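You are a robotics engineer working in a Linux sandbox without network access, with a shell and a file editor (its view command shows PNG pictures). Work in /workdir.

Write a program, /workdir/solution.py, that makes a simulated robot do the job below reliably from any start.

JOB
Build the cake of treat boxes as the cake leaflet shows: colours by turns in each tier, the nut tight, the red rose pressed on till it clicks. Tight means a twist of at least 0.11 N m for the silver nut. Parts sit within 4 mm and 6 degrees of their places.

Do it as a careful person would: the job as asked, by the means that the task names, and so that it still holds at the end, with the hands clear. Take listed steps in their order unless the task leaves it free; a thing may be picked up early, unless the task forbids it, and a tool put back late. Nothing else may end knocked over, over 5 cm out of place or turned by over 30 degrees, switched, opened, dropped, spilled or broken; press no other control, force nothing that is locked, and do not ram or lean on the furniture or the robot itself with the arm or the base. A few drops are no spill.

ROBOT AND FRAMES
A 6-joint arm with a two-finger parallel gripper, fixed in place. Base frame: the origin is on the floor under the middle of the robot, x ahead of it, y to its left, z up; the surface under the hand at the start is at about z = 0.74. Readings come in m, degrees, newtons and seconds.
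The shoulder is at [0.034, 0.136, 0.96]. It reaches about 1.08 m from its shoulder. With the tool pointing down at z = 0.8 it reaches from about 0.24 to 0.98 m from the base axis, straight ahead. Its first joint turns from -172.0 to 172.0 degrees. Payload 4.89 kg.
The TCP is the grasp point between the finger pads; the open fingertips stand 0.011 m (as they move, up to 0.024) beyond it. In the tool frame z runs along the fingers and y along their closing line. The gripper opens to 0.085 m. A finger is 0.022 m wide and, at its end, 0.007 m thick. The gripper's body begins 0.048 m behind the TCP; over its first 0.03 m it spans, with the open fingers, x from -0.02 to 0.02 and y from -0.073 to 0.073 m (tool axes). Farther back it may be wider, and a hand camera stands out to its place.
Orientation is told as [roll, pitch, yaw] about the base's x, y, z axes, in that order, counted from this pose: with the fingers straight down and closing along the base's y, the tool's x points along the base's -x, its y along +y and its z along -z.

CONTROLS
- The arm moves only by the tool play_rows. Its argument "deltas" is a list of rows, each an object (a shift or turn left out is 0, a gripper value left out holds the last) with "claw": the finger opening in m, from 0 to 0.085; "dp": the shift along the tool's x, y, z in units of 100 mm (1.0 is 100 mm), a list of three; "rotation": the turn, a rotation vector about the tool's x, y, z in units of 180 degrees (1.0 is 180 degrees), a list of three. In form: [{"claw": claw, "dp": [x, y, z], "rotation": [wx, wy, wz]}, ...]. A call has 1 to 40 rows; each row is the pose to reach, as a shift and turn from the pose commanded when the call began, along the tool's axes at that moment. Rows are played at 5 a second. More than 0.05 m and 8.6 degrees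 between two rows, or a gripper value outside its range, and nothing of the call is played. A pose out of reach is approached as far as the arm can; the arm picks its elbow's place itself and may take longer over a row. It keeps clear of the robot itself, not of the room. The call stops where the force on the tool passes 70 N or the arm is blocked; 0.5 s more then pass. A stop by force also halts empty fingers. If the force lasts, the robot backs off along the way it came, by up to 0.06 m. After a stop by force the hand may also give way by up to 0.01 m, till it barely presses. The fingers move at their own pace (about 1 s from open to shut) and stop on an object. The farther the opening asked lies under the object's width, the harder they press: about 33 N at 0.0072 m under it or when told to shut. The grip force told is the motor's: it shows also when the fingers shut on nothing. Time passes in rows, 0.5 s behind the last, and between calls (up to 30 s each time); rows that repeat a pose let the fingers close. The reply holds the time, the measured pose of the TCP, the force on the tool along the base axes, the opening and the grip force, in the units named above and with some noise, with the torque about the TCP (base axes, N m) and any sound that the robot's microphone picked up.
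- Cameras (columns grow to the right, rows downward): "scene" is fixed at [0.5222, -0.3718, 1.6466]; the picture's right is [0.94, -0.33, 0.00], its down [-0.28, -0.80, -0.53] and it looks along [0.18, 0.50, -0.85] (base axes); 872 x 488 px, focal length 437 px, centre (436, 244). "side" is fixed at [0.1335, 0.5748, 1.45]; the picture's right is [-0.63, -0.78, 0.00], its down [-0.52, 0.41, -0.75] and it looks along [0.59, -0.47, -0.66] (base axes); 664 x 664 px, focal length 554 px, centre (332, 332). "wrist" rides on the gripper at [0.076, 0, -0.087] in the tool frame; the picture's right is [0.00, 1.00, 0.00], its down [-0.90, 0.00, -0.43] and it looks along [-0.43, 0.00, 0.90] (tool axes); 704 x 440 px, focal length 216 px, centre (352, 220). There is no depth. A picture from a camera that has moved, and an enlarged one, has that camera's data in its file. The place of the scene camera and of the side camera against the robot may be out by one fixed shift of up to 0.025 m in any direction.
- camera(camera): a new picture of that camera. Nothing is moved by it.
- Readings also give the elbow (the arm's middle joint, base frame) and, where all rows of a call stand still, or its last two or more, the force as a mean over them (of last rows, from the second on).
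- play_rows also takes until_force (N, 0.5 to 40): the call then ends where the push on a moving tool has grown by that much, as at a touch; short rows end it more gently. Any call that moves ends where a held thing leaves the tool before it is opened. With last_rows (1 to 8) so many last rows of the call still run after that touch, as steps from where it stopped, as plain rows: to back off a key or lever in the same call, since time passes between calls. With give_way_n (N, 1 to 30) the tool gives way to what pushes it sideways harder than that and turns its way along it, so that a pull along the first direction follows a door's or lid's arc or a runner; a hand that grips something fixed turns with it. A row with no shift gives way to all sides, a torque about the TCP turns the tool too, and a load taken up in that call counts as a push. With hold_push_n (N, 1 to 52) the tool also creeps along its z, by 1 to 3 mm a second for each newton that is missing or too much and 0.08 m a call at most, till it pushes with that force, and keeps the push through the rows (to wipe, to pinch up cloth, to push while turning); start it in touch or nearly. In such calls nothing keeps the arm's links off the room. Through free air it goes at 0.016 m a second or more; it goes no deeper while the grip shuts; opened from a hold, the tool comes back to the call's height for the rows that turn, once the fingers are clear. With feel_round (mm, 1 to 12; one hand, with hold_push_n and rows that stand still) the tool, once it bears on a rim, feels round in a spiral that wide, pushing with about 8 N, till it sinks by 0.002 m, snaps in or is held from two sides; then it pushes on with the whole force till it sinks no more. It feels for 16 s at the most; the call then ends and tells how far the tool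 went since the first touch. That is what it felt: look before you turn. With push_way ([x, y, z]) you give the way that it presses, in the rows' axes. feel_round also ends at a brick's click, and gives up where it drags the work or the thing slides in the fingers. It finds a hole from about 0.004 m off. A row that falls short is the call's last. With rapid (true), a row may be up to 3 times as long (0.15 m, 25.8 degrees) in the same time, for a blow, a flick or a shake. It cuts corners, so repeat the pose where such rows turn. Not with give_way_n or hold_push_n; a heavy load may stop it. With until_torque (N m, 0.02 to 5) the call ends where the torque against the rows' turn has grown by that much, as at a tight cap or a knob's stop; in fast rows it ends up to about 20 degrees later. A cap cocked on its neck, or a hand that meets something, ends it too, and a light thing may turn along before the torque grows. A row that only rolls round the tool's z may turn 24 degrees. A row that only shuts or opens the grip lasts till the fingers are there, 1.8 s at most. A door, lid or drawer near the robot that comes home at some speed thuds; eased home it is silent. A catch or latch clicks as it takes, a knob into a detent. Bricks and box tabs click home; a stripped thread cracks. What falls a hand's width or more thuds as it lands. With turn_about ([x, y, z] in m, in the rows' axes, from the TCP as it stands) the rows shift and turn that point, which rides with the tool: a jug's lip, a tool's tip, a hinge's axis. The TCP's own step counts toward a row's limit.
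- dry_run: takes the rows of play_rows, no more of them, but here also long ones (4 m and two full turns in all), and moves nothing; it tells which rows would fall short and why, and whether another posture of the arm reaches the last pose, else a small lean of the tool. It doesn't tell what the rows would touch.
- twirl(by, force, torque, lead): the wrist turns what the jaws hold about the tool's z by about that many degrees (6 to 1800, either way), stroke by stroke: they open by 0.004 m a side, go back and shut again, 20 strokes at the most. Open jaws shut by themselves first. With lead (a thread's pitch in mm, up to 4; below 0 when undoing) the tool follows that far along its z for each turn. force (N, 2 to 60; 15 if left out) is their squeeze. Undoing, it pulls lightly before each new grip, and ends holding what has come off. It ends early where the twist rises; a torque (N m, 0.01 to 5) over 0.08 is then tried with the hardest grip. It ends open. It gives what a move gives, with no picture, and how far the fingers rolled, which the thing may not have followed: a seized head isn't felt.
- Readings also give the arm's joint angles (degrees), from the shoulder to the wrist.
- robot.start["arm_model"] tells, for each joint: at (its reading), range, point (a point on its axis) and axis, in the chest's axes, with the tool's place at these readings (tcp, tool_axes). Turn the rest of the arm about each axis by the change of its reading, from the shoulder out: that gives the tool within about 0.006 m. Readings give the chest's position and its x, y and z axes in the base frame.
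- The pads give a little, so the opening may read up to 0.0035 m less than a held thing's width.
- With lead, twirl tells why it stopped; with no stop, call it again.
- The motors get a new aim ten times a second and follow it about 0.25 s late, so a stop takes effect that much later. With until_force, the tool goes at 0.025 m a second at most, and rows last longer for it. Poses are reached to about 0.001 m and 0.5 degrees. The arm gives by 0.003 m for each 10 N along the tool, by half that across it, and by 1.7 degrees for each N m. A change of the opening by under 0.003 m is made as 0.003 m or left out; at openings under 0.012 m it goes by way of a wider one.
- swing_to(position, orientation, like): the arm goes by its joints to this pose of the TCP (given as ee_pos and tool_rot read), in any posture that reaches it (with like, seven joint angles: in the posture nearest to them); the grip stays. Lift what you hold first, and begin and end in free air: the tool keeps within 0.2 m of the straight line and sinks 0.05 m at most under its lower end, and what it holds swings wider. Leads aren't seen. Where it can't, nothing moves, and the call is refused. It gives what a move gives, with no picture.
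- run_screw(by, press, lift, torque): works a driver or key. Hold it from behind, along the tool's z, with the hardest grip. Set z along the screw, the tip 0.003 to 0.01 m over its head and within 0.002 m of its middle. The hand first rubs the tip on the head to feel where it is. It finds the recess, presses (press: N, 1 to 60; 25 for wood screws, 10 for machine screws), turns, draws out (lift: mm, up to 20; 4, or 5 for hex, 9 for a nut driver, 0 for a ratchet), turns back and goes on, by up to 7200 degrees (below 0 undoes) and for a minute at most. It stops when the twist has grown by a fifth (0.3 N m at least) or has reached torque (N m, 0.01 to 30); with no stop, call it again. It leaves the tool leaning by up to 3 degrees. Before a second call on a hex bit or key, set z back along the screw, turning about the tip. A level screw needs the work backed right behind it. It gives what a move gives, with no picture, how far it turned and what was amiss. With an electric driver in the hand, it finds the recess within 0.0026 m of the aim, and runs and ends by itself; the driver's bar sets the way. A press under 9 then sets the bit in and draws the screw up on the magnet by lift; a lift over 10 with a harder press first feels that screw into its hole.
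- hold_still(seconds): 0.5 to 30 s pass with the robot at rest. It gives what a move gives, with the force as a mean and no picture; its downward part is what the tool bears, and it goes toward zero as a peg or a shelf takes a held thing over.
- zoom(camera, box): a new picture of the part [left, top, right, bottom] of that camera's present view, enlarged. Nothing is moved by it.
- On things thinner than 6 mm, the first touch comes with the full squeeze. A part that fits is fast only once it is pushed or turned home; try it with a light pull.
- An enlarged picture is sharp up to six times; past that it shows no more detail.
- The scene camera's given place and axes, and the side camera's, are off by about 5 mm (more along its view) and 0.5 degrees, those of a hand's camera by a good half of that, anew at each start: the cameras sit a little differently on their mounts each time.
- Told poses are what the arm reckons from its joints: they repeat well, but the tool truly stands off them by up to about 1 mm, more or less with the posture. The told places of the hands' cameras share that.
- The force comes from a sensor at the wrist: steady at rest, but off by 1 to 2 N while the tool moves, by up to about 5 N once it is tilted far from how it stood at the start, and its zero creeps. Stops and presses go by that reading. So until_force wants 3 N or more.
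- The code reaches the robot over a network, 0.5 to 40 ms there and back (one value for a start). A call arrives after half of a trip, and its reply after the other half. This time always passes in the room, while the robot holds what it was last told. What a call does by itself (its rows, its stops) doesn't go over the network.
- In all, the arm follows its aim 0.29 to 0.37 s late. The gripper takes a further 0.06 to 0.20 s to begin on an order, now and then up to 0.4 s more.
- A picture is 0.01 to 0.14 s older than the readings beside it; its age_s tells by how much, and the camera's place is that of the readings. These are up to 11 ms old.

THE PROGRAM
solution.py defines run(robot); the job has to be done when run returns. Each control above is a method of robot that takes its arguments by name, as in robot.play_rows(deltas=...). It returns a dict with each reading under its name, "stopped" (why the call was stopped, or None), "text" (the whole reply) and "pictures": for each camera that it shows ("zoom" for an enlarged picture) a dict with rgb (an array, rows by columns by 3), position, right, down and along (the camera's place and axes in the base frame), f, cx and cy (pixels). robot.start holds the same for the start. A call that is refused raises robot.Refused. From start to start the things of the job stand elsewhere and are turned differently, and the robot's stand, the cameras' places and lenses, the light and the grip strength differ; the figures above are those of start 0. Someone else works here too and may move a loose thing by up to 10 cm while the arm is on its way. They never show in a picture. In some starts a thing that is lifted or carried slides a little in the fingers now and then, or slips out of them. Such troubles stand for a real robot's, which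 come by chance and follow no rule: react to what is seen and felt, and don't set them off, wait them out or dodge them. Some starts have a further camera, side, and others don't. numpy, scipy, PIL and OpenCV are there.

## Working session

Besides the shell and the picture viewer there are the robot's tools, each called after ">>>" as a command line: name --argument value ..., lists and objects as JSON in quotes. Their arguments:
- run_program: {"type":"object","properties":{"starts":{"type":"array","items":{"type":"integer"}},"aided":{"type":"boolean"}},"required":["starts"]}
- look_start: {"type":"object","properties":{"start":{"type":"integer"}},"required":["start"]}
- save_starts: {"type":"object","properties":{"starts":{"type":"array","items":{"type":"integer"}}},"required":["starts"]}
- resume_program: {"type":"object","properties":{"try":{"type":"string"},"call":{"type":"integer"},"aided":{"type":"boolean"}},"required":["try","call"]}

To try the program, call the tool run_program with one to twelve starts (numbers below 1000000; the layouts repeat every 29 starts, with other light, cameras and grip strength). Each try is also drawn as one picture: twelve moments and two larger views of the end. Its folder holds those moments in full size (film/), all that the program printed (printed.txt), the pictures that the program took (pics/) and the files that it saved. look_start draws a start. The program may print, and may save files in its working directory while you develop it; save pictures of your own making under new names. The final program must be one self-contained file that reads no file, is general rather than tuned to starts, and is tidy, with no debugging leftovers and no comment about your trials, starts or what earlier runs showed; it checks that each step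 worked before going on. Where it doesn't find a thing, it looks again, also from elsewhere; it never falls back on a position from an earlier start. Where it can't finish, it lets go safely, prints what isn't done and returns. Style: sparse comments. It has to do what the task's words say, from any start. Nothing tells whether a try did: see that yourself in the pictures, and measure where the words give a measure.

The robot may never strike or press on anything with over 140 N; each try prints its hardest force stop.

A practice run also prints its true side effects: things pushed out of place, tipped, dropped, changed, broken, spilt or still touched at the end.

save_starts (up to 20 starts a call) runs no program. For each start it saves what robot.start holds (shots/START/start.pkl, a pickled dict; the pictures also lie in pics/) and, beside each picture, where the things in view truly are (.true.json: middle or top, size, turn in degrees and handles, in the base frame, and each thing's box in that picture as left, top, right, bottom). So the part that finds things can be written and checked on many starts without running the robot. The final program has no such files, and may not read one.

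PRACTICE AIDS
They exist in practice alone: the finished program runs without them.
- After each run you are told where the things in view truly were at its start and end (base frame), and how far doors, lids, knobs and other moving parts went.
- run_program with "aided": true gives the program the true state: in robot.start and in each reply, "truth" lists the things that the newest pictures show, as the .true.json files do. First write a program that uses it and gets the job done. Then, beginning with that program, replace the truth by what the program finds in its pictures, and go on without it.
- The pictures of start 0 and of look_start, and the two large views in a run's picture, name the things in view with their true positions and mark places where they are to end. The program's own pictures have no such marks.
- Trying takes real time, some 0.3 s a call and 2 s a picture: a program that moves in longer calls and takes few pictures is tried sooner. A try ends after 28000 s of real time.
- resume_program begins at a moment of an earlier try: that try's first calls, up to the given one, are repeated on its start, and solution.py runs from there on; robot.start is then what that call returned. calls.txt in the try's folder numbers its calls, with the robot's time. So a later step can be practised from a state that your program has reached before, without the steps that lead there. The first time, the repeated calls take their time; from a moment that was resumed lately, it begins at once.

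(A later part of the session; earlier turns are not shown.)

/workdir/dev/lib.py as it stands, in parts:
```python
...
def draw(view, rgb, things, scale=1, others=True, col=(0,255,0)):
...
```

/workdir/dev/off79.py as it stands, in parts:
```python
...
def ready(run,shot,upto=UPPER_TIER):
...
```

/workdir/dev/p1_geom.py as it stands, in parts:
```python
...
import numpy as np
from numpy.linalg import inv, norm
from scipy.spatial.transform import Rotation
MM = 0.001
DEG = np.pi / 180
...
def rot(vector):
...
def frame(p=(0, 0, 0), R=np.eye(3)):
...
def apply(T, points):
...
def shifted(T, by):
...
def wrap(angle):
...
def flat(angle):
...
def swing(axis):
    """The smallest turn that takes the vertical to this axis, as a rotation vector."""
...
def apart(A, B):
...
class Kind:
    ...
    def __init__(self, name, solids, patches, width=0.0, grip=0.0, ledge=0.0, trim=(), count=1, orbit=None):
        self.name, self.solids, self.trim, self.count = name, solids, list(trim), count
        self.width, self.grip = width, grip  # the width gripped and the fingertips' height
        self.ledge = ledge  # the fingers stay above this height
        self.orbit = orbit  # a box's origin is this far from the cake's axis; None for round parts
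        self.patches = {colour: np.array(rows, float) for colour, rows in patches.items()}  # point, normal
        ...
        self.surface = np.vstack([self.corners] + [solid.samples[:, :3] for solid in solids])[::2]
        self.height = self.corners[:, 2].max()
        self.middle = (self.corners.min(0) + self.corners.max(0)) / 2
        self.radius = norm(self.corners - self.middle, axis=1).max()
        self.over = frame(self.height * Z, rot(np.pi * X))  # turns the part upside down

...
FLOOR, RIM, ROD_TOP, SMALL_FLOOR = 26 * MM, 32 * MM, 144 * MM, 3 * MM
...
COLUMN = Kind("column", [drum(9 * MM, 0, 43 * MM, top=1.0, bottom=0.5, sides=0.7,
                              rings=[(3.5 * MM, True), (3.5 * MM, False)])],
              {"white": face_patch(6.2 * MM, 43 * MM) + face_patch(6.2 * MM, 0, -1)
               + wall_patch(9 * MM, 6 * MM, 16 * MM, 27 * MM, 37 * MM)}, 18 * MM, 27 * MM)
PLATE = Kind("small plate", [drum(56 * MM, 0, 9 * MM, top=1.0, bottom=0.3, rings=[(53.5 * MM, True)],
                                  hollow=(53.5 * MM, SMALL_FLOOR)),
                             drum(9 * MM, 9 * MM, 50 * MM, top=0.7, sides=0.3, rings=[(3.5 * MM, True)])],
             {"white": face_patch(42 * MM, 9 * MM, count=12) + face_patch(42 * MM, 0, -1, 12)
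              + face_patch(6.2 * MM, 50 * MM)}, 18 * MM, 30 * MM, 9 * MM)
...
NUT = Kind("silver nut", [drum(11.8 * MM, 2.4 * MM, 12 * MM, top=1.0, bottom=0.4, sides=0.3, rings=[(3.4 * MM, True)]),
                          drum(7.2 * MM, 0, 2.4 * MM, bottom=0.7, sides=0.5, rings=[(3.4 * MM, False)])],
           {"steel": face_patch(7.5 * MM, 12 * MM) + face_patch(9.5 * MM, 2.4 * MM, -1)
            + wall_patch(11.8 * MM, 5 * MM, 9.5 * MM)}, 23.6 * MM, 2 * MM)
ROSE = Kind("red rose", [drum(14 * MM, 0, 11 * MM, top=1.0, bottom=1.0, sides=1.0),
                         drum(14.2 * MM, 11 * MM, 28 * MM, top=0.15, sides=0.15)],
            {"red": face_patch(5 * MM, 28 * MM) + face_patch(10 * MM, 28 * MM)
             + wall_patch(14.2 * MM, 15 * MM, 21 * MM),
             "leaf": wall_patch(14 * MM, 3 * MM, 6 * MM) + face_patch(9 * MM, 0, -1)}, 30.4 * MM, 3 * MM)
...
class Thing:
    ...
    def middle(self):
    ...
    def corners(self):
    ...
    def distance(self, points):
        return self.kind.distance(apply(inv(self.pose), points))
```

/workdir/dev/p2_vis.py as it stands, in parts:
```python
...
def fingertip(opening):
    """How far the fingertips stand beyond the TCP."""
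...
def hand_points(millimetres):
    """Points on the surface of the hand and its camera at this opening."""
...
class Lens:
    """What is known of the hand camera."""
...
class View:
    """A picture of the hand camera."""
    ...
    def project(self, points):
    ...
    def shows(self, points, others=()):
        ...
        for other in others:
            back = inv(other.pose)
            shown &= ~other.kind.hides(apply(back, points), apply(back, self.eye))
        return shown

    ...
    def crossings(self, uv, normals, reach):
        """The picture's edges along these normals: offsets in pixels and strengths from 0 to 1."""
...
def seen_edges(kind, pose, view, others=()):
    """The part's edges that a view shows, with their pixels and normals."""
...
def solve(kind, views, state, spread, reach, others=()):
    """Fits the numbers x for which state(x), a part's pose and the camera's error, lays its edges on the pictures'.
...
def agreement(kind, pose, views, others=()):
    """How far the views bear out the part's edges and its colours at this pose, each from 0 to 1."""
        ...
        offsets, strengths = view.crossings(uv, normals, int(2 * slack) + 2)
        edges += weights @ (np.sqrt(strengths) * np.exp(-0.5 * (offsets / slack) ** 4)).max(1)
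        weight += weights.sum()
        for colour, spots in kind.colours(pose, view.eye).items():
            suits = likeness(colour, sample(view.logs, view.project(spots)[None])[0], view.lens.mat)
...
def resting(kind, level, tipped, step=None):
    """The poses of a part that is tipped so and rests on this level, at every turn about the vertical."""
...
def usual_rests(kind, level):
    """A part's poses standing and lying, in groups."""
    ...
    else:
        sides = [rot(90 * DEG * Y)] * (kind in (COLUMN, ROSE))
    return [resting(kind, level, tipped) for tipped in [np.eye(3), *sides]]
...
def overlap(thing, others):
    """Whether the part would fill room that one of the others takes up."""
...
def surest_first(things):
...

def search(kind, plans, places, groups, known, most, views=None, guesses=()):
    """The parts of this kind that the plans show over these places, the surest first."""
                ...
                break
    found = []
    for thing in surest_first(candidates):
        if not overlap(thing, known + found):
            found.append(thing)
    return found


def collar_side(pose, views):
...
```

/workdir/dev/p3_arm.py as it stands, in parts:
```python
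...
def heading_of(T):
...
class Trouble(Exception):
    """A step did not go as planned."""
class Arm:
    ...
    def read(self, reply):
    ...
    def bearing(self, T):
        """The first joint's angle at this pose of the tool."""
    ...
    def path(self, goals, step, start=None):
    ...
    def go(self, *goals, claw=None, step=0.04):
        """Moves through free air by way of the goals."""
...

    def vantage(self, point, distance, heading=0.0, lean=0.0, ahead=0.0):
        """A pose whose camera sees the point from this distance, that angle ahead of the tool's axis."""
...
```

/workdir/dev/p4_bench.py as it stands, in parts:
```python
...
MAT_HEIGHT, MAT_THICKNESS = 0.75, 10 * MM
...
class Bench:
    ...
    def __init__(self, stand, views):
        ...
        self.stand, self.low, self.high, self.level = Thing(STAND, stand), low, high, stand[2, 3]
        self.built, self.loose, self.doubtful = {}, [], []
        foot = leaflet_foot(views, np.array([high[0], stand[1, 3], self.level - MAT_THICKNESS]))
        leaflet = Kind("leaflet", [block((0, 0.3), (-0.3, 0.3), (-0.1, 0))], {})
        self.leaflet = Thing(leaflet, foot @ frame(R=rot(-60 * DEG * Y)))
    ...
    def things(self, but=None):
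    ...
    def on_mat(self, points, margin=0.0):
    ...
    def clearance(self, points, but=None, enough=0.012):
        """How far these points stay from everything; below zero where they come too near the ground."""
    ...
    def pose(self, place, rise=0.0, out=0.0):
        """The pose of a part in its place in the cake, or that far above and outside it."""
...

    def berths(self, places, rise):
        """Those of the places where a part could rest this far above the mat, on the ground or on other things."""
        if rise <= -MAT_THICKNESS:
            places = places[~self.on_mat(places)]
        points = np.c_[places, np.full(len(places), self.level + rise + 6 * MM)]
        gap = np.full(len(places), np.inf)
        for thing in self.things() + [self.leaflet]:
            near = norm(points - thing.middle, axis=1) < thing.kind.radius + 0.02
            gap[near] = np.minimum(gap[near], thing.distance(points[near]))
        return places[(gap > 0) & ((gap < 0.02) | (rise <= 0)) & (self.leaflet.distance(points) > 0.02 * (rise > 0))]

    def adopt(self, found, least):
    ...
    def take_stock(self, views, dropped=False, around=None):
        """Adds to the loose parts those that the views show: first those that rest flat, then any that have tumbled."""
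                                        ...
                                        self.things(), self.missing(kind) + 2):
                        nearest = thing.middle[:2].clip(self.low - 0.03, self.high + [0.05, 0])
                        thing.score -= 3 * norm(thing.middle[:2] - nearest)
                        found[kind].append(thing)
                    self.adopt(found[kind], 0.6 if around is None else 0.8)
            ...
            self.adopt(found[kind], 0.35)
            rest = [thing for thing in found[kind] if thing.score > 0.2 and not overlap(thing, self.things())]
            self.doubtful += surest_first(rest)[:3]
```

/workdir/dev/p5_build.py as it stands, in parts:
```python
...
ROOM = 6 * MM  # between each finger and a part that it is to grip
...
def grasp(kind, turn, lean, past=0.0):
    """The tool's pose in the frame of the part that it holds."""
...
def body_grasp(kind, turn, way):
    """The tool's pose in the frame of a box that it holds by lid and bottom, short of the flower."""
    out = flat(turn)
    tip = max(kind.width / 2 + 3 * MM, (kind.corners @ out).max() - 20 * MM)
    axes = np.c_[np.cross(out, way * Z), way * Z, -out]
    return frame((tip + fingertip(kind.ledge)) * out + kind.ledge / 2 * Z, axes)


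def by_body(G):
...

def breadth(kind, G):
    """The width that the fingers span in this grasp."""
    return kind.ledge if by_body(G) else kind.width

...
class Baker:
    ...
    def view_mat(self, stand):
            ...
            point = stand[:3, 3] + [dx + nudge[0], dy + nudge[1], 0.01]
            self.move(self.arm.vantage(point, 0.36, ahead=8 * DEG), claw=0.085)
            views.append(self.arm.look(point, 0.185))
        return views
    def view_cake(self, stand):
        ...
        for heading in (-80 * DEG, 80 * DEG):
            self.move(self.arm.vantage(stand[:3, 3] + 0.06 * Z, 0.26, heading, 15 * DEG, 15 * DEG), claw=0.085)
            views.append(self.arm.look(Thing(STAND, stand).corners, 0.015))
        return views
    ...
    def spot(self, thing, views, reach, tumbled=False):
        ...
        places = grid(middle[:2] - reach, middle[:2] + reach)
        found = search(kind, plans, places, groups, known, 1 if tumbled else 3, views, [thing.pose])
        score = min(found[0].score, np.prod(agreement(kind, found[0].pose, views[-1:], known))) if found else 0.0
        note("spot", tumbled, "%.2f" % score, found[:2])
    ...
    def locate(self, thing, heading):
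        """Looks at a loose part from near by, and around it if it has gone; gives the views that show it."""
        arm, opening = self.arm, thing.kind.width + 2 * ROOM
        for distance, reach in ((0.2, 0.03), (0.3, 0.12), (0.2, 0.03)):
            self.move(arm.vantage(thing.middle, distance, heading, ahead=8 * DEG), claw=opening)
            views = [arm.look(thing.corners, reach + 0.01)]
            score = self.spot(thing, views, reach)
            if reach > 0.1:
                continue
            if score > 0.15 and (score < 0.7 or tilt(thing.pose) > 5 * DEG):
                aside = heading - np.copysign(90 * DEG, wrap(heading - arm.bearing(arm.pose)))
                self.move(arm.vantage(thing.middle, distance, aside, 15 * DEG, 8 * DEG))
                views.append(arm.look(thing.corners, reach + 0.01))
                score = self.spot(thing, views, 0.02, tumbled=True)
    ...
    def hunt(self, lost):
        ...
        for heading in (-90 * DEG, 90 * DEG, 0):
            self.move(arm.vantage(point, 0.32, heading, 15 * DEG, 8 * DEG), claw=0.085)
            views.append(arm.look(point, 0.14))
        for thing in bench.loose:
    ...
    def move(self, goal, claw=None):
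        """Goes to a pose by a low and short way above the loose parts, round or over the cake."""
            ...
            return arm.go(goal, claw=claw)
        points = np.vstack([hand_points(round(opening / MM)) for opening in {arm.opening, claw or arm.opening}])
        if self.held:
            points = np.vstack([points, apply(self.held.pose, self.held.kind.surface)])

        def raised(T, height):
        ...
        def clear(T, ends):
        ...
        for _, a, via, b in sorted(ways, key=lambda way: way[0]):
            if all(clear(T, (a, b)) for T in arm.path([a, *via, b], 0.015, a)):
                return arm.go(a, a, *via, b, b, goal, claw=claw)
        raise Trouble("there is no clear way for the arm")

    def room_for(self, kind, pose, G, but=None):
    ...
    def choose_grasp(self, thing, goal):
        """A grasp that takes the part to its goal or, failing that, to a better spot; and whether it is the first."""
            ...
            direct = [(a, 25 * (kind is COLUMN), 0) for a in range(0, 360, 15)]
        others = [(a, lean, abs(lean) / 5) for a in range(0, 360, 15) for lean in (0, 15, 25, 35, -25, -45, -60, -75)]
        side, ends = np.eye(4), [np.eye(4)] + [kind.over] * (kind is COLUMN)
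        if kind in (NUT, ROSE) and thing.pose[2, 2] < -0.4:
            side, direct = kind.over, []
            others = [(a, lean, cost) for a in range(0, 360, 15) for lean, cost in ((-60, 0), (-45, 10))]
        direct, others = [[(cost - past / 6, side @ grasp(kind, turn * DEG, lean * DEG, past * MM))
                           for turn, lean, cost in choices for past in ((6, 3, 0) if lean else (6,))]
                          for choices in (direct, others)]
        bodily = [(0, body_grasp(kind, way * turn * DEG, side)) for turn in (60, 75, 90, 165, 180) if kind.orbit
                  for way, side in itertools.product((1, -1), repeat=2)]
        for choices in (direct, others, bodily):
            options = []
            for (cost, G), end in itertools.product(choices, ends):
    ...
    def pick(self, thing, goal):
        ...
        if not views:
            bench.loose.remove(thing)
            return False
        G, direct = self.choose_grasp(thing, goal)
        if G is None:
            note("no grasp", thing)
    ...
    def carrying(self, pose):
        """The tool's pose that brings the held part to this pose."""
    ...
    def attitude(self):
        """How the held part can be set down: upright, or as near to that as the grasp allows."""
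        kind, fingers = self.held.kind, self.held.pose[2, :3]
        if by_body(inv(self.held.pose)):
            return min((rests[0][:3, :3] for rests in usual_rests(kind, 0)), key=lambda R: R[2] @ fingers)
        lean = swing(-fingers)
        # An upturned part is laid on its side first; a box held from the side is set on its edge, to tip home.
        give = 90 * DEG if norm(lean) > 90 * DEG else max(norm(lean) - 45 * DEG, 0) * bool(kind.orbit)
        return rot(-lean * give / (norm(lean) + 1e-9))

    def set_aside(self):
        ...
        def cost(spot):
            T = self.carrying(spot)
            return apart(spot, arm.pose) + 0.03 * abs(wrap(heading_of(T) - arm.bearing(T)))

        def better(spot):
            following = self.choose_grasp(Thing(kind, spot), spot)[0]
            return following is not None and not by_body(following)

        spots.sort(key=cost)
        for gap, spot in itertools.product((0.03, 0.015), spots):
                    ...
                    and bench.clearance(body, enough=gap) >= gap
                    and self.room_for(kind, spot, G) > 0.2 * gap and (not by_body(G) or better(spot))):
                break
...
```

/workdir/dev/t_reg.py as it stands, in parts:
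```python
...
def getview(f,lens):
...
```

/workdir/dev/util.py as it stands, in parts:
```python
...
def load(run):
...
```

```bash
cd /workdir && export OMP_NUM_THREADS=1 OPENBLAS_NUM_THREADS=1 && mkdir -p dev_bak_c10 && cp dev/p*.py dev_bak_c10/ && cat dev/lib.py && time python3 dev/t_79.py 2>&1 | tail -20; grep -n "" runs/047_start79/out.txt | tail -45 | cut -c1-260
```

```text
import sys; sys.path.insert(0,'/workdir/dev')
from util import *
for _f in ('p1_geom','p2_vis','p3_arm','p4_bench','p5_build'):
    exec(compile(open(f'/workdir/dev/{_f}.py').read(), _f, 'exec'))
np.set_printoptions(precision=2, suppress=True, linewidth=200)
def draw(view, rgb, things, scale=1, others=True, col=(0,255,0)):
    im = cv2.resize(np.ascontiguousarray(rgb[..., ::-1]), None, fx=scale, fy=scale, interpolation=cv2.INTER_CUBIC)
    for t in things:
        pts, w, uv, n = seen_edges(t.kind, t.pose, view, [o for o in things if o is not t] if others else ())
        for (u, v) in (uv + 0.5) * scale - 0.5:
            cv2.circle(im, (int(u*16), int(v*16)), 10, col, -1, cv2.LINE_AA, 4)
    return im
leaflet 1.00 [52.  0.  0.] 8.0
<large plate [646.5  30.2 749.7] yaw 0 tilt 0 s 1.00> [ 0.44 -0.37] [0.79 0.43]
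53.676427602767944 [<red rose [471.7  81.8 750. ] yaw 1 tilt 4 s 0.77>, <silver nut [604.6  96.6 750. ] yaw 25 tilt 63 s 0.69>] [<silver nut [579.7 -11.3 752.6] yaw 112 tilt 55 s 0.62>, <silver nut [528.8 123.3 759.8] yaw 89 tilt 88 s 0.50>, <silver nut [567.3  10.8 753.7] yaw 88 tilt 60 s 0.46>]
[0.54 0.12 0.76]
spot False 0.78 [<silver nut [528.4 123.2 761.7] yaw -0 tilt 90 s 0.78>]
collar 0.70 0.50
0.7845180025140289
spot True 0.86 [<silver nut [528.5 123.2 761.7] yaw 90 tilt 90 s 0.86>]
collar 0.78 0.41
0.8593076020680603
<silver nut [528.5 123.2 761.7] yaw 90 tilt 90 s 0.86> [ 1.   -0.01 -0.  ]
(None, False)
(np.float64(0.6714362193353863), np.float32(1.02))
(np.float64(0.4691882472584646), np.float32(1.02))
(np.float64(0.31244773653504293), np.float32(1.02))
(np.float64(0.4496975838107784), np.float32(1.02))
(0.0, 0.8)
(0.0, 0.8)
225:[435 904s] spot False 0.59 [<silver nut [856.4 225.3 744.7] yaw -2 tilt 42 s 0.59>, <silver nut [872.4 205.5 749.6] yaw -0 tilt 0 s 0.52>]
226:[435 904s] collar 0.49 0.22
227:[437 909s] spot True 0.65 [<silver nut [875.5 209.  747.1] yaw -90 tilt 97 s 0.65>, <silver nut [866.9 227.  760.8] yaw -166 tilt 123 s 0.50>]
228:[437 909s] collar 0.67 0.17
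229:[437 909s] no grasp <silver nut [875.5 209.  752.8] yaw -179 tilt 97 s 0.65>
230:Trying again: no silver nut could be found and picked up.
231:[445 928s] stand [-0.04 -0.07] 0.61
232:[445 928s] check 0 <silver nut [646.3  30.2 874.6] yaw -0 tilt 0 s 0.20> misfit 0.2
233:[457 947s] stock missing [] odd [<silver nut [666.2 -66.9 760.3] yaw -169 tilt 84 s 0.69>] doubtful [<silver nut [674.2 -45.2 752.6] yaw -1 tilt 15 s 0.54>, <silver nut [ 413.2 -169.7  755.4] yaw -90 tilt 75 s 0.49>, <silver nut [ 413.2 -203.4  755.4] yaw 
234:[459 979s] spot False 0.83 [<silver nut [666.4 -66.4 761.1] yaw 100 tilt 84 s 0.83>]
235:[459 979s] collar 0.53 0.93
236:[461 984s] spot True 0.00 [<silver nut [666.3 -67.  761.4] yaw -170 tilt 90 s 0.88>, <silver nut [649.4 -57.5 757.9] yaw -43 tilt 38 s 0.14>]
237:[463 990s] spot False 0.81 [<silver nut [666.1 -66.  762.8] yaw 102 tilt 80 s 0.81>, <silver nut [567.3  53.5 749.6] yaw 0 tilt 0 s -0.00>]
238:[463 990s] collar 0.34 0.92
239:[465 992s] spot False 0.74 [<silver nut [666.  -65.9 762.8] yaw 101 tilt 80 s 0.74>]
240:[465 992s] collar 0.60 0.86
241:[467 997s] spot True 0.00 [<silver nut [666.8 -67.2 755.8] yaw -167 tilt 87 s 0.80>, <silver nut [648.6 -62.2 755.5] yaw -75 tilt 30 s 0.15>]
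242:[469 1006s] spot False 0.51 [<silver nut [664.4 -57.1 749.6] yaw 4 tilt 0 s 0.51>]
243:[469 1006s] collar 0.37 0.00
244:[471 1011s] spot True 0.00 [<silver nut [666.2 -67.1 761.4] yaw -171 tilt 90 s 0.96>, <silver nut [649.8 -69.1 761.4] yaw -92 tilt 90 s 0.10>]
245:[473 1016s] spot False 0.52 [<silver nut [664.6 -56.4 748.5] yaw 4 tilt 8 s 0.52>, <silver nut [566.4  52.9 749.6] yaw 0 tilt 0 s -0.00>]
246:[473 1016s] collar 0.40 0.12
247:[475 1019s] spot False 0.62 [<silver nut [666.4 -56.1 762.7] yaw 140 tilt 173 s 0.62>, <silver nut [643.5 -46.8 749.6] yaw 0 tilt 0 s -0.00>]
248:[475 1019s] collar 0.56 0.21
249:[477 1024s] spot True 0.00 [<silver nut [666.3 -66.9 757.4] yaw -170 tilt 87 s 0.87>, <silver nut [647.9 -72.6 764.6] yaw 1 tilt 12 s 0.03>]
250:[479 1029s] spot False 0.48 [<silver nut [ 407.6 -168.2  756.1] yaw -180 tilt 94 s 0.48>]
251:[479 1029s] collar 0.12 0.16
252:[481 1034s] spot True 0.40 [<silver nut [ 408.9 -153.2  732.3] yaw -89 tilt 90 s 0.40>, <silver nut [ 409.2 -190.5  732.7] yaw -88 tilt 92 s 0.38>]
253:[481 1034s] collar 0.14 0.12
254:[483 1039s] spot False 0.39 [<silver nut [ 394.5 -153.   732. ] yaw -90 tilt 90 s 0.39>, <silver nut [374.8 -77.6 746.5] yaw 3 tilt 10 s 0.34>]
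255:[483 1039s] collar 0.04 0.48
256:[485 1041s] spot False 0.36 [<silver nut [ 394.7 -152.6  733.8] yaw -92 tilt 86 s 0.36>]
257:[485 1041s] collar 0.13 0.81
258:[487 1046s] spot True 0.39 [<silver nut [ 408.4 -171.   730.6] yaw -89 tilt 88 s 0.39>, <silver nut [ 394.7 -151.8  733.8] yaw -91 tilt 86 s 0.22>]
259:[487 1046s] collar 0.44 0.11
260:[489 1050s] spot False 0.47 [<silver nut [ 408.  -203.6  756.5] yaw 180 tilt 93 s 0.47>]
261:[489 1050s] collar 0.14 0.27
262:[491 1055s] spot True 0.31 [<silver nut [ 409.3 -187.6  742.9] yaw -90 tilt 81 s 0.31>, <silver nut [ 409.3 -227.3  744.2] yaw -92 tilt 81 s 0.29>]
263:[491 1055s] collar 0.42 0.11
264:[493 1060s] spot False 0.35 [<silver nut [383.8 -99.3 752.8] yaw 5 tilt 10 s 0.35>, <silver nut [ 393.6 -184.2  744.2] yaw -91 tilt 86 s 0.34>]
265:[493 1060s] collar 0.18 0.22
266:[495 1062s] spot False 0.06 [<silver nut [382.1 -99.9 752.8] yaw 4 tilt 10 s 0.06>]
267:Trying again: no silver nut could be found and picked up.
268:Not done: the nut, tightening the nut, the rose.
269:[496 1066s] end, cpu 190
real	1m1.790s
user	0m48.711s
sys	0m0.632s
```

```bash
cd /workdir && python3 - <<'EOF'
import re
def sub(path, old, new, count=1):
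    s=open(path).read()
    assert s.count(old)>=1, (path, old)
    assert count!=1 or s.count(old)==1, (path, old, s.count(old))
    open(path,'w').write(s.replace(old,new))
p1,p2,p3,p4,p5=[f'dev/{n}.py' for n in ('p1_geom','p2_vis','p3_arm','p4_bench','p5_build')]
sub(p1,'''        return self.kind.distance(apply(inv(self.pose), points))
''','''        return self.kind.distance(apply(inv(self.pose), points))

    def hides(self, points, eye):
        back = inv(self.pose)
        return self.kind.hides(apply(back, points), apply(back, eye))
''')
sub(p2,'''            back = inv(other.pose)
            shown &= ~other.kind.hides(apply(back, points), apply(back, self.eye))
''','''            shown &= ~other.hides(points, self.eye)
''')
sub(p2,"* (kind in (COLUMN, ROSE))","* (kind is not PLATE)")

# bench
sub(p4,'''        self.built, self.loose, self.doubtful = {}, [], []
''','''        self.built, self.loose, self.doubtful = {}, [], []
        self.mirages = []  # parts that a closer look did not bear out
''')
sub(p4,'''    def berths(self, places, rise):
        """Those of the places where a part could rest this far above the mat, on the ground or on other things."""
        if rise <= -MAT_THICKNESS:
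            places = places[~self.on_mat(places)]
        points = np.c_[places, np.full(len(places), self.level + rise + 6 * MM)]
        gap = np.full(len(places), np.inf)
        for thing in self.things() + [self.leaflet]:
            near = norm(points - thing.middle, axis=1) < thing.kind.radius + 0.02
            gap[near] = np.minimum(gap[near], thing.distance(points[near]))
        return places[(gap > 0) & ((gap < 0.02) | (rise <= 0)) & (self.leaflet.distance(points) > 0.02 * (rise > 0))]
''','''    def covered(self, thing, eye):
        """The share of a part that other things hide from this eye."""
        points = apply(thing.pose, thing.kind.surface[::4])
        return np.any([other.hides(points, eye) for other in self.things(thing)], 0).mean()

    def in_the_open(self, points):
        """Which of the points are neither under the large plate nor behind the leaflet."""
        off = points - self.stand.pose[:3, 3]
        return ((norm(off[:, :2], axis=1) > 0.085) | (off[:, 2] > FLOOR)) & (self.leaflet.distance(points) > 0)

    def berths(self, places, rise):
        """Those of the places where a part could rest this far above the mat, on the ground or on other things."""
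        if rise <= -MAT_THICKNESS:
            places = places[~self.on_mat(places)]
        points = np.c_[places, np.full(len(places), self.level + rise + 6 * MM)]
        gap = np.full(len(places), np.inf)
        for thing in self.things():
            near = norm(points - thing.middle, axis=1) < thing.kind.radius + 0.02
            gap[near] = np.minimum(gap[near], thing.distance(points[near]))
        return places[(gap > 0) & ((gap < 0.02) | (rise <= 0)) & self.in_the_open(points)]

    def doubt(self, thing):
        """How much it speaks against a part that it lies off the mat, out of the open or where none was before."""
        at = thing.middle
        astray = norm(at[:2] - at[:2].clip(self.low - 0.03, self.high + [0.05, 0]))
        misses = sum(other.kind is thing.kind and norm(other.middle - at) < 0.02 for other in self.mirages)
        return 3 * astray + 0.1 * misses + (not self.in_the_open(at[None])[0])
''')
sub(p4,'''                        nearest = thing.middle[:2].clip(self.low - 0.03, self.high + [0.05, 0])
                        thing.score -= 3 * norm(thing.middle[:2] - nearest)
''','''                        thing.score -= self.doubt(thing)
''')
sub(p4,"surest_first(rest)[:3]","distinct(rest, self.things())[:3]")
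sub(p4,'''            rest = [thing for thing in found[kind] if thing.score > 0.2 and not overlap(thing, self.things())]
            self.doubtful += distinct(rest, self.things())[:3]''','''            self.doubtful += distinct([thing for thing in found[kind] if thing.score > 0.2], self.things())[:3]''')
sub(p2,'''def search(kind''','''def distinct(candidates, known):
    """The surest of these parts that overlap neither each other nor known ones."""
    found = []
    for thing in surest_first(candidates):
        if not overlap(thing, known + found):
            found.append(thing)
    return found


def search(kind''')
sub(p2,'''                break
    found = []
    for thing in surest_first(candidates):
        if not overlap(thing, known + found):
            found.append(thing)
    return found
''','''                break
    return distinct(candidates, known)
''')

# looking
sub(p5,'''            self.move(self.arm.vantage(point, 0.36, ahead=8 * DEG), claw=0.085)
''','''            self.face(point, 0.36)
''')
sub(p5,'''            self.move(self.arm.vantage(stand[:3, 3] + 0.06 * Z, 0.26, heading, 15 * DEG, 15 * DEG), claw=0.085)
''','''            self.face(stand[:3, 3] + 0.06 * Z, 0.26, heading, 15 * DEG, 15 * DEG)
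''')
sub(p5,'''        found = search(kind, plans, places, groups, known, 1 if tumbled else 3, views, [thing.pose])
''','''        found = [other for other in search(kind, plans, places, groups, known, 1 if tumbled else 3, views, [thing.pose])
                 if bench.in_the_open(other.middle[None])[0]]
''')
sub(p5,'''        arm, opening = self.arm, thing.kind.width + 2 * ROOM
        for distance, reach in ((0.2, 0.03), (0.3, 0.12), (0.2, 0.03)):
            self.move(arm.vantage(thing.middle, distance, heading, ahead=8 * DEG), claw=opening)
''','''        arm, opening = self.arm, thing.kind.width + 2 * ROOM

        def drawback(side):
            eye = thing.middle + 0.19 * Z - 0.08 * flat(side)
            return max(self.bench.covered(thing, eye), 0.15) + 0.01 * abs(wrap(side - arm.bearing(arm.pose)))

        for distance, reach in ((0.2, 0.03), (0.3, 0.12), (0.2, 0.03)):
            self.face(thing.middle, distance, heading, claw=opening)
''')
sub(p5,'''                aside = heading - np.copysign(90 * DEG, wrap(heading - arm.bearing(arm.pose)))
                self.move(arm.vantage(thing.middle, distance, aside, 15 * DEG, 8 * DEG))
''','''                aside = min(heading - 90 * DEG, heading + 90 * DEG, key=drawback)
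                self.face(thing.middle, distance, aside, 15 * DEG, claw=opening)
''')
sub(p5,'''            self.move(arm.vantage(point, 0.32, heading, 15 * DEG, 8 * DEG), claw=0.085)
''','''            self.face(point, 0.32, heading, 15 * DEG)
''')
sub(p5,'''        points = np.vstack([hand_points(round(opening / MM)) for opening in {arm.opening, claw or arm.opening}])
        if self.held:
            points = np.vstack([points, apply(self.held.pose, self.held.kind.surface)])
''','''        arriving = hand_points(round((claw or arm.opening) / MM))
        points = np.vstack([arriving, apply(self.held.pose, self.held.kind.surface) if self.held
                            else hand_points(round(arm.opening / MM))])
''')
sub(p5,'''            if all(clear(T, (a, b)) for T in arm.path([a, *via, b], 0.015, a)):
                return arm.go(a, a, *via, b, b, goal, claw=claw)
        raise Trouble("there is no clear way for the arm")
''','''            if (all(clear(T, (a, b)) for T in arm.path([a, *via, b], 0.015, a))
                    and all(bench.clearance(apply(T, arriving)) > 0 for T in arm.path([goal], 0.01, b))):
                return arm.go(a, a, *via, b, b, goal, claw=claw)
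        raise Trouble("there is no clear way for the arm")

    def face(self, point, distance, heading=0.0, lean=0.0, ahead=8 * DEG, claw=0.085):
        """Goes to see the point from this distance, or from farther if the hand needs the room."""
        for farther in (0, 0.03, 0.06, 0.1):
            T = self.arm.vantage(point, distance + farther, heading, lean, ahead)
            if not self.bench or self.bench.clearance(apply(T, hand_points(round(claw / MM)))) > 0.01:
                return self.move(T, claw)
        raise Trouble("there is no room to look from")
''')
sub(p3,"def vantage(self, point, distance, heading=0.0, lean=0.0, ahead=0.0):","def vantage(self, point, distance, heading, lean, ahead):")

# grasps
sub(p5,'''        others = [(a, lean, abs(lean) / 5) for a in range(0, 360, 15) for lean in (0, 15, 25, 35, -25, -45, -60, -75)]
        side, ends = np.eye(4), [np.eye(4)] + [kind.over] * (kind is COLUMN)
        if kind in (NUT, ROSE) and thing.pose[2, 2] < -0.4:
            side, direct = kind.over, []
            others = [(a, lean, cost) for a in range(0, 360, 15) for lean, cost in ((-60, 0), (-45, 10))]
        direct, others = [[(cost - past / 6, side @ grasp(kind, turn * DEG, lean * DEG, past * MM))
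                           for turn, lean, cost in choices for past in ((6, 3, 0) if lean else (6,))]
                          for choices in (direct, others)]
        bodily = [(0, body_grasp(kind, way * turn * DEG, side)) for turn in (60, 75, 90, 165, 180) if kind.orbit
                  for way, side in itertools.product((1, -1), repeat=2)]
        for choices in (direct, others, bodily):
''','''        others = [(a, lean, abs(lean) / 5) for a in range(0, 360, 15) for lean in (0, 15, 25, 35, -25, -45, -60, -75)]
        under = [(a, lean, cost) for a in range(0, 360, 15) for lean, cost in ((-60, 0), (-45, 10), (-75, 15))]
        direct, others, under = [[(cost - past / 6, side @ grasp(kind, turn * DEG, lean * DEG, past * MM))
                                  for turn, lean, cost in choices for past in ((6, 3, 0) if lean else (6,))]
                                 for choices, side in ((direct, np.eye(4)), (others, np.eye(4)), (under, kind.over))]
        bodily = [(0, body_grasp(kind, way * turn * DEG, side)) for turn in (60, 75, 90, 165, 180) if kind.orbit
                  for way, side in itertools.product((1, -1), repeat=2)]
        ends = [np.eye(4)] + [kind.over] * (kind is COLUMN)
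        for choices in (direct, others, under if kind in (NUT, ROSE) else bodily):
''')
sub(p5,'''def breadth(kind, G):''','''def from_above(G):
    """Whether a part can be set upright in this grasp."""
    return G[2, 2] < -0.1


def breadth(kind, G):''')
sub(p5,'''            T = self.carrying(spot)
            return apart(spot, arm.pose) + 0.03 * abs(wrap(heading_of(T) - arm.bearing(T)))

        def better(spot):
            following = self.choose_grasp(Thing(kind, spot), spot)[0]
            return following is not None and not by_body(following)
''','''            T = self.carrying(spot)
            crosswise = 90 * DEG * (G[2, 2] > 0.1)  # held from below, the part is next taken from the opposite side
            return apart(spot, arm.pose) + 0.03 * abs(abs(wrap(heading_of(T) - arm.bearing(T))) - crosswise)

        def better(spot):
            following = self.choose_grasp(Thing(kind, spot), spot)[0]
            return following is not None and from_above(following)
''')
sub(p5,"(not by_body(G) or better(spot))","(from_above(G) or better(spot))")
sub(p5,'''            bench.loose.remove(thing)
            return False
''','''            bench.loose.remove(thing)
            bench.mirages.append(thing)
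            return False
''')
EOF
grep -n "vantage" dev/p5_build.py; sed -i 's/^sub_unused//' dev/t_79.py; export OMP_NUM_THREADS=1 OPENBLAS_NUM_THREADS=1; time python3 dev/t_79.py 2>&1 | tail -22 | cut -c1-400
```

```text
235:            T = self.arm.vantage(point, distance + farther, heading, lean, ahead)
leaflet 1.00 [52.  0.  0.] 8.0
<large plate [646.5  30.2 749.7] yaw 0 tilt 0 s 1.00> [ 0.44 -0.37] [0.79 0.43]
148.08587002754211 [<red rose [471.7  81.8 750. ] yaw 1 tilt 4 s 0.77>, <silver nut [423.1 416.7 756.7] yaw 89 tilt 83 s 0.56>] [<silver nut [384.9 325.5 751.5] yaw 1 tilt 90 s 0.56>, <silver nut [527.2 122.4 762.2] yaw -3 tilt 98 s 0.53>, <silver nut [422.9  78.4 757.3] yaw 89 tilt 83 s 0.52>]
[0.54 0.12 0.76]
spot False 0.78 [<silver nut [528.4 123.2 761.7] yaw -0 tilt 90 s 0.78>]
collar 0.70 0.50
0.7845180025140289
spot True 0.86 [<silver nut [528.5 123.2 761.7] yaw 90 tilt 90 s 0.86>]
collar 0.78 0.41
0.8593076020680603
<silver nut [528.5 123.2 761.7] yaw 90 tilt 90 s 0.86> [ 1.   -0.01 -0.  ]
(array([[ 0.5 , -0.  ,  0.87, -0.02],
       [-0.  ,  1.  ,  0.  , -0.  ],
       [-0.87, -0.  ,  0.5 , -0.01],
       [ 0.  ,  0.  ,  0.  ,  1.  ]]), False)
(np.float64(0.6714362193353863), np.float32(1.02))
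(np.float64(0.4691882472584646), np.float32(1.02))
(np.float64(0.31244773653504293), np.float32(1.02))
(np.float64(0.4496975838107784), np.float32(1.02))
(0.0, 0.8)
(0.0, 0.8)
real	2m35.779s
user	2m9.537s
sys	0m0.788s
```

```bash
cd /workdir && cat > dev/t_79b.py <<'EOF'
exec(open('/workdir/dev/off79.py').read())
B,P=ready('046_start79',21); b=B.bench; lens=B.arm.lens
V=lambda c,o=0.0356:getview(P[c],lens,o)[0]
vs=[V(c,0.085) for c in range(466,477,2)]
allf=[]
_d=distinct
_s=search
def search(kind,*a,**k):
    r=_s(kind,*a,**k)
    if kind is NUT: allf.extend(r)
    return r
import time; t=time.time(); b.take_stock(vs,dropped=True); print(time.time()-t)
pickle.dump([(t.pose,t.score) for t in distinct(allf,[])],open('/tmp/cands79.pkl','wb'))
EOF
export OMP_NUM_THREADS=1 OPENBLAS_NUM_THREADS=1; python3 dev/t_79b.py | tail -1
cat > dev/t_79c.py <<'EOF'
exec(open('/workdir/dev/off79.py').read())
B,P=ready('046_start79',21); b=B.bench; lens=B.arm.lens
V=lambda c,o=0.0356:getview(P[c],lens,o)[0]
vs=[V(c,0.085) for c in range(466,477,2)]
def detail(kind,pose,views,others=()):
    out=[]
    for view in views:
        points, weights, uv, normals = seen_edges(kind, pose, view, others)
        if len(points) < 8: continue
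        pixel = norm(apply(pose, kind.middle) - view.eye) / view.f
        slack = max(0.9, 0.45 * MM / pixel)
        offsets, strengths = view.crossings(uv, normals, int(2 * slack) + 2)
        s=(np.sqrt(strengths) * np.exp(-0.5 * (offsets / slack) ** 4)).max(1)
        A=(normals.T*weights)@normals; S=(normals.T*weights*s)@normals
        ev=np.sort(np.linalg.eigvals(np.linalg.solve(A,S)).real)
        out.append('%.2f(%.2f,%.2f)'%(weights@s/weights.sum(),*ev))
    return ' '.join(out)
c=pickle.load(open('/tmp/cands79.pkl','rb'))
for pose,s in c[:14]+[(pickle.load(open('/tmp/nut79.pkl','rb')),9)]:
    print(Thing(NUT,pose,s),detail(NUT,pose,vs,b.things()))
ims=[]
for pose,s in c[:6]+[(pickle.load(open('/tmp/nut79.pkl','rb')),9)]:
    t=Thing(NUT,pose); k=int(np.argmax([agreement(NUT,pose,[v])[0] for v in vs])); v,p=getview(P[466+2*k],lens)
    im=draw(v,p['rgb'],[t],4); u,w=(v.project(t.middle)*4).astype(int); im=cv2.copyMakeBorder(im,120,120,120,120,0); ims.append(im[w:w+240,u:u+240])
cv2.imwrite('/workdir/pics/m.png',np.hstack(ims))
EOF
python3 dev/t_79c.py
```

```text
147.97552347183228
leaflet 1.00 [52.  0.  0.] 8.0
<silver nut [423.1 416.7 756.7] yaw 89 tilt 83 s 0.56> 0.59(0.30,0.63)
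<silver nut [384.9 325.5 751.5] yaw 1 tilt 90 s 0.56> 0.60(0.33,0.63)
<silver nut [527.2 122.4 762.2] yaw -3 tilt 98 s 0.53> 0.63(0.55,0.67) 0.45(0.34,0.51) 0.59(0.25,0.63) 0.62(0.60,0.66)
<silver nut [422.9  78.4 757.3] yaw 89 tilt 83 s 0.52> 0.55(0.16,0.61) 0.55(0.33,0.58)
<silver nut [385.1 306.9 746.7] yaw -2 tilt 89 s 0.49> 0.58(0.32,0.61)
<silver nut [422.7 159.  754.1] yaw 0 tilt 85 s 0.49> 0.62(0.19,0.67) 0.59(0.15,0.64)
<silver nut [666.6  18.6 860.4] yaw 180 tilt 75 s 0.48> 0.47(0.29,0.59) 0.47(0.36,0.49)
<silver nut [422.3 -47.9 759. ] yaw 90 tilt 85 s 0.48> 0.57(0.11,0.63) 0.62(0.27,0.66)
<silver nut [422.4 105.3 758.3] yaw 89 tilt 85 s 0.47> 0.53(0.10,0.58) 0.55(0.15,0.60)
<silver nut [423.2  49.4 754.8] yaw 91 tilt 85 s 0.46> 0.57(0.12,0.62) 0.43(0.32,0.44)
<silver nut [ 446.8 -397.4  752.5] yaw 88 tilt 109 s 0.45> 0.62(0.56,0.63)
<silver nut [793.6 219.  758.8] yaw 180 tilt 116 s 0.44> 0.52(0.12,0.57) 0.55(0.12,0.61)
<silver nut [652.1 -62.  760.4] yaw 90 tilt 100 s 0.41> 0.72(0.10,0.80) 0.93(0.01,0.97) 0.35(0.29,0.40) 0.34(0.31,0.41)
<silver nut [385.   75.6 751.5] yaw 0 tilt 90 s 0.41> 0.58(0.20,0.63) 0.61(0.28,0.65)
<silver nut [528.5 123.2 761.7] yaw -0 tilt 90 s 9.00> 0.67(0.58,0.71) 0.47(0.27,0.55) 0.31(0.12,0.35) 0.45(0.40,0.46)
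```

View /workdir/pics/m.png

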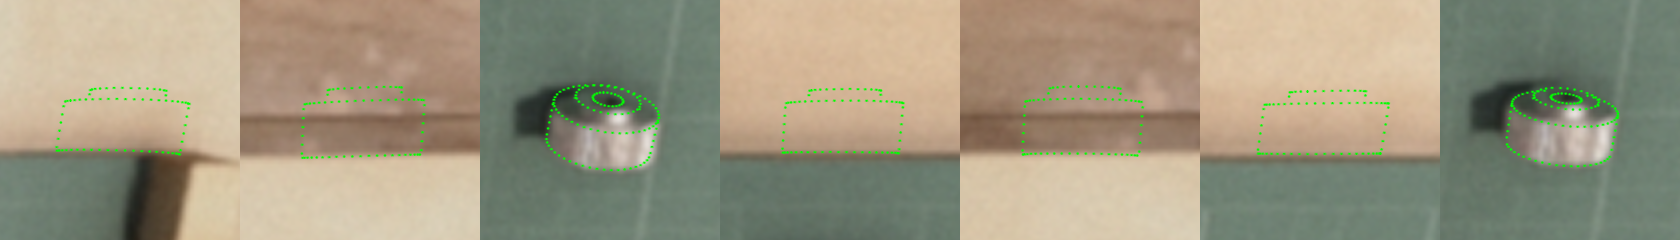

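```bash
cd /workdir && cat > dev/ed.py <<'EOF'
def sub(path, old, new, count=1):
    s=open(path).read()
    assert s.count(old)>=1, (path, old)
    assert count!=1 or s.count(old)==1, (path, old, s.count(old))
    open(path,'w').write(s.replace(old,new))
p1,p2,p3,p4,p5=[f'/workdir/dev/{n}.py' for n in ('p1_geom','p2_vis','p3_arm','p4_bench','p5_build')]
EOF
cat > dev/t_nutiso.py <<'EOF'
exec(open('/workdir/dev/off.py').read())
import os
def both(kind,pose,view):
    points, weights, uv, normals = seen_edges(kind, pose, view, ())
    if len(points) < 8: return None
    pixel = norm(apply(pose, kind.middle) - view.eye) / view.f
    slack = max(0.9, 0.45 * MM / pixel)
    offsets, strengths = view.crossings(uv, normals, int(2 * slack) + 2)
    s=(np.sqrt(strengths) * np.exp(-0.5 * (offsets / slack) ** 4)).max(1)
    A=(normals.T*weights)@normals; S=(normals.T*weights*s)@normals
    return weights@s/weights.sum(), np.sqrt(np.linalg.det(S)/np.linalg.det(A))
res=[]
for d in sorted(glob.glob('/workdir/runs/04[0-5]_start*')):
    if not os.path.exists(d+'/snaps.pkl'): continue
    log=pickle.load(open(d+'/log.pkl','rb')); sn=pickle.load(open(d+'/snaps.pkl','rb'))
    for idx,err,things in sn:
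        if things[0][0]!='silver nut': continue
        r=log[idx][2]; p=dict(list(r['pictures'].values())[0]); p['rgb']=cv2.imdecode(p['rgb'],1)
        lens=Lens(); lens.error=err
        w=[l[2]['width'] for l in log[:idx+1] if 'width' in l[2]][-1]
        v=View(p,w,lens); x=both(NUT,things[0][1],v)
        if x: res.append((len(things)==1,*x))
res=np.array(res)
for k in (1,0):
    r=res[res[:,0]==k]; print('inhand' if k else 'check',len(r),'plain',np.percentile(r[:,1],[0,10,50]),'round',np.percentile(r[:,2],[0,10,50]),'diff',np.percentile(r[:,1]-r[:,2],[50,90,100]))
EOF
export OMP_NUM_THREADS=1 OPENBLAS_NUM_THREADS=1; python3 dev/t_nutiso.py
```

```text
inhand 68 plain [0.21 0.25 0.67] round [0.21 0.26 0.68] diff [-0.01  0.02  0.04]
check 29 plain [0.32 0.36 0.81] round [0.31 0.35 0.81] diff [-0.    0.    0.02]
```

```bash
cd /workdir && python3 - <<'EOF'
exec(open('dev/ed.py').read())
sub(p2,'''        edges += weights @ (np.sqrt(strengths) * np.exp(-0.5 * (offsets / slack) ** 4)).max(1)
        weight += weights.sum()
''','''        borne = (np.sqrt(strengths) * np.exp(-0.5 * (offsets / slack) ** 4)).max(1)
        if kind is NUT:  # any straight edge half suits a nut on its rim, so its edges have to show in all directions
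            found, sought = [abs(det((normals.T * share) @ normals)) for share in (weights * borne, weights)]
            borne[:] = np.sqrt(found / (sought + 1e-9))
        edges, weight = edges + weights @ borne, weight + weights.sum()
''')
sub(p1,"from numpy.linalg import inv, norm","from numpy.linalg import det, inv, norm")
sub(p4,'''        return 3 * astray + 0.1 * misses + (not self.in_the_open(at[None])[0])
''','''        return 3 * astray + 0.1 * (misses + (not self.on_mat(at))) + (not self.in_the_open(at[None])[0])
''')
EOF
export OMP_NUM_THREADS=1 OPENBLAS_NUM_THREADS=1; time python3 dev/t_79.py 2>&1 | head -4 | cut -c1-600 &
cat > dev/t_cover.py <<'EOF'
exec(open('/workdir/dev/off79.py').read())
import time
B,P=ready('046_start79',21); b=B.bench
c=b.stand.pose[:3,3]
rng=np.random.default_rng(0)
for kind,tip in ((NUT,90),(NUT,180),(NUT,0),(ROSE,90),(ROSE,180),(ROSE,0)):
  for gap in (0.001,0.01,0.025,0.08):
    out='';t=time.time()
    for k in range(16):
        a=rng.uniform(0,2*np.pi); tipped=rot(rng.uniform(0,2*np.pi)*Z)@rot(tip*DEG*Y)
        pose=resting(kind,b.level,tipped,2*np.pi)[0]
        pose=shifted(pose,-apply(pose,kind.middle)*[1,1,0]); ext=(-apply(pose,kind.corners)@flat(a)).max()
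        pose=shifted(pose,(c+(0.088+gap+ext)*flat(a))*[1,1,0])
        th=Thing(kind,pose); b.loose=[th]
        G,d=B.choose_grasp(th,pose)
        out+='-' if G is None else 'D' if d else 'o' if from_above(G) else 'u'
    print(kind.name,tip,gap,out,'%.1fs'%((time.time()-t)/16),flush=True)
EOF
python3 dev/t_cover.py; wait
```

```text
leaflet 1.00 [52.  0.  0.] 8.0
silver nut 90 0.001 --o----u---o--o- 1.0s
silver nut 90 0.01 u-uu--uu-uo-u--u 0.9s
silver nut 90 0.025 uoouuou-oouou-o- 0.6s
silver nut 90 0.08 uoououoooouooooo 0.3s
silver nut 180 0.001 uuuuuuuuu-u-uuuu 1.1s
silver nut 180 0.01 uuuuuuuuuuuuuuuu 0.6s
silver nut 180 0.025 uuuuuuuuuuuuuuuu 0.3s
silver nut 180 0.08 uuuuuuuuuuuuuuuu 0.2s
silver nut 0 0.001 DDoooDoooooooooD 3.3s
silver nut 0 0.01 DDDDDDDDDDDDDDDD 0.3s
silver nut 0 0.025 DDDDDDDDDDDDDDDD 0.2s
silver nut 0 0.08 DDDDDDDDDDDDDDDD 0.1s
leaflet 1.00 [52.  0.  0.] 8.0
<large plate [646.5  30.2 749.7] yaw 0 tilt 0 s 1.00> [ 0.44 -0.37] [0.79 0.43]
138.232191324234 [<red rose [471.7  81.8 750. ] yaw 1 tilt 4 s 0.77>, <silver nut [527.2 122.4 762.2] yaw -3 tilt 98 s 0.48>] [<silver nut [666.6  18.6 860.4] yaw 180 tilt 75 s 0.43>, <silver nut [652.2 -61.2 761.4] yaw 91 tilt 90 s 0.34>, <silver nut [634.9 -34.7 858.7] yaw 160 tilt 60 s 0.34>]
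[0.54 0.12 0.76]
red rose 90 0.001 oo-o---o---uu--- 1.0s
red rose 90 0.01 o--uoou-o-ouu-uo 0.8s
red rose 90 0.025 oooouoouoooooooo 0.4s
red rose 90 0.08 oooooooooooooouo 0.3s
red rose 180 0.001 uuu-uuuuu-uuuuu- 0.8s
red rose 180 0.01 uuuuuuuuuuuuuuuu 0.4s
red rose 180 0.025 uuuuuuuuuuuuuuuu 0.2s
red rose 180 0.08 -uuuuuuuuuuu-uuu 0.1s
red rose 0 0.001 DDDDDDDDDDoDDDDo 0.7s
red rose 0 0.01 oDDDDDDDDDDDDDDD 0.3s
red rose 0 0.025 DDDDDDDDDDDDDDDD 0.2s
red rose 0 0.08 DDDDoDDDDDDDDDDD 0.3s
real	2m26.302s
user	2m4.984s
sys	0m0.334s
```

```bash
cd /workdir && python3 - <<'EOF'
exec(open('dev/ed.py').read())
sub(p5,'''    """The tool's pose in the frame of a box that it holds by lid and bottom, short of the flower."""
    out = flat(turn)
    tip = max(kind.width / 2 + 3 * MM, (kind.corners @ out).max() - 20 * MM)
    axes = np.c_[np.cross(out, way * Z), way * Z, -out]
    return frame((tip + fingertip(kind.ledge)) * out + kind.ledge / 2 * Z, axes)
''','''    """The tool's pose in the frame of a part that it holds by top and bottom; a box short of its flower."""
    out = flat(turn)
    tip = max(kind.width / 2 + 3 * MM, (kind.corners @ out).max() - 20 * MM) if kind.orbit else -5 * MM
    axes = np.c_[np.cross(out, way * Z), way * Z, -out]
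    return frame((tip + fingertip(kind.thickness)) * out + kind.thickness / 2 * Z, axes)
''')
sub(p5,"return kind.ledge if by_body(G) else kind.width","return kind.thickness if by_body(G) else kind.width")
sub(p1,'''        self.height = self.corners[:, 2].max()
''','''        self.height = self.corners[:, 2].max()
        self.thickness = ledge or self.height
''')
sub(p5,'''        bodily = [(0, body_grasp(kind, way * turn * DEG, side)) for turn in (60, 75, 90, 165, 180) if kind.orbit
                  for way, side in itertools.product((1, -1), repeat=2)]
        ends = [np.eye(4)] + [kind.over] * (kind is COLUMN)
        for choices in (direct, others, under if kind in (NUT, ROSE) else bodily):
''','''        bodily = [(0, body_grasp(kind, way * turn * DEG, side)) for way, side in itertools.product((1, -1), repeat=2)
                  for turn in ((60, 75, 90, 165, 180) if kind.orbit else (135, 150, 165, 180))]
        ends = [np.eye(4)] + [kind.over] * (kind is COLUMN)
        for choices in (direct, others, under * (kind in (NUT, ROSE)), bodily * (kind is not PLATE)):
''')
sub(p5,'''        kind, fingers = self.held.kind, self.held.pose[2, :3]
        if by_body(inv(self.held.pose)):
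            return min((rests[0][:3, :3] for rests in usual_rests(kind, 0)), key=lambda R: R[2] @ fingers)
        lean = swing(-fingers)
        # An upturned part is laid on its side first; a box held from the side is set on its edge, to tip home.
        give = 90 * DEG if norm(lean) > 90 * DEG else max(norm(lean) - 45 * DEG, 0) * bool(kind.orbit)
''','''        kind, G = self.held.kind, inv(self.held.pose)
        if by_body(G) and kind.orbit:
            return min((rests[0][:3, :3] for rests in usual_rests(kind, 0)), key=lambda R: R[2] @ G[:3, 2])
        lean = swing(-G[:3, 2])
        # An upturned part is laid on its side first; a box held from the side is set on its edge, to tip home.
        give = max(norm(lean) - 45 * DEG, 0) * bool(kind.orbit) if from_above(G) else 90 * DEG
''')
sub(p5,'''    return G[2, 2] < -0.1
''','''    return G[2, 2] < 0 and not by_body(G)
''')
sub(p5,'''            crosswise = 90 * DEG * (G[2, 2] > 0.1)  # held from below, the part is next taken from the opposite side
''','''            crosswise = 90 * DEG * (G[2, 2] > 0.2)  # held from below, the part is next taken from the opposite side
''')
EOF
sed -i "s/'o' if from_above(G) else 'u'/'o' if from_above(G) else 'b' if by_body(G) else 'u'/; s/for kind,tip in .*/for kind,tip in ((NUT,90),(ROSE,90),(COLUMN,90)):/; s/for gap in .*/for gap in (0.001,0.005,0.01,0.025):/" dev/t_cover.py
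export OMP_NUM_THREADS=1 OPENBLAS_NUM_THREADS=1; python3 dev/t_cover.py
```

```text
leaflet 1.00 [52.  0.  0.] 8.0
silver nut 90 0.001 --o----u---ob-ob 0.7s
silver nut 90 0.005 ubuubbuububbbbbu 0.7s
silver nut 90 0.01 ubbuuou-bbubu-o- 0.6s
silver nut 90 0.025 boooouuuooooobou 0.3s
red rose 90 0.001 bob-buobubu-uubb 0.6s
red rose 90 0.005 ouuubbbobbuuuuob 0.5s
red rose 90 0.01 uubuouoobbubbobo 0.4s
red rose 90 0.025 ooooououuoouoooo 0.3s
column 90 0.001 boooooooo---b-oo 0.5s
column 90 0.005 oboobobobbobbooo 0.5s
column 90 0.01 ooooobobbbooobob 0.4s
column 90 0.025 oooooobooooooooo 0.4s
```

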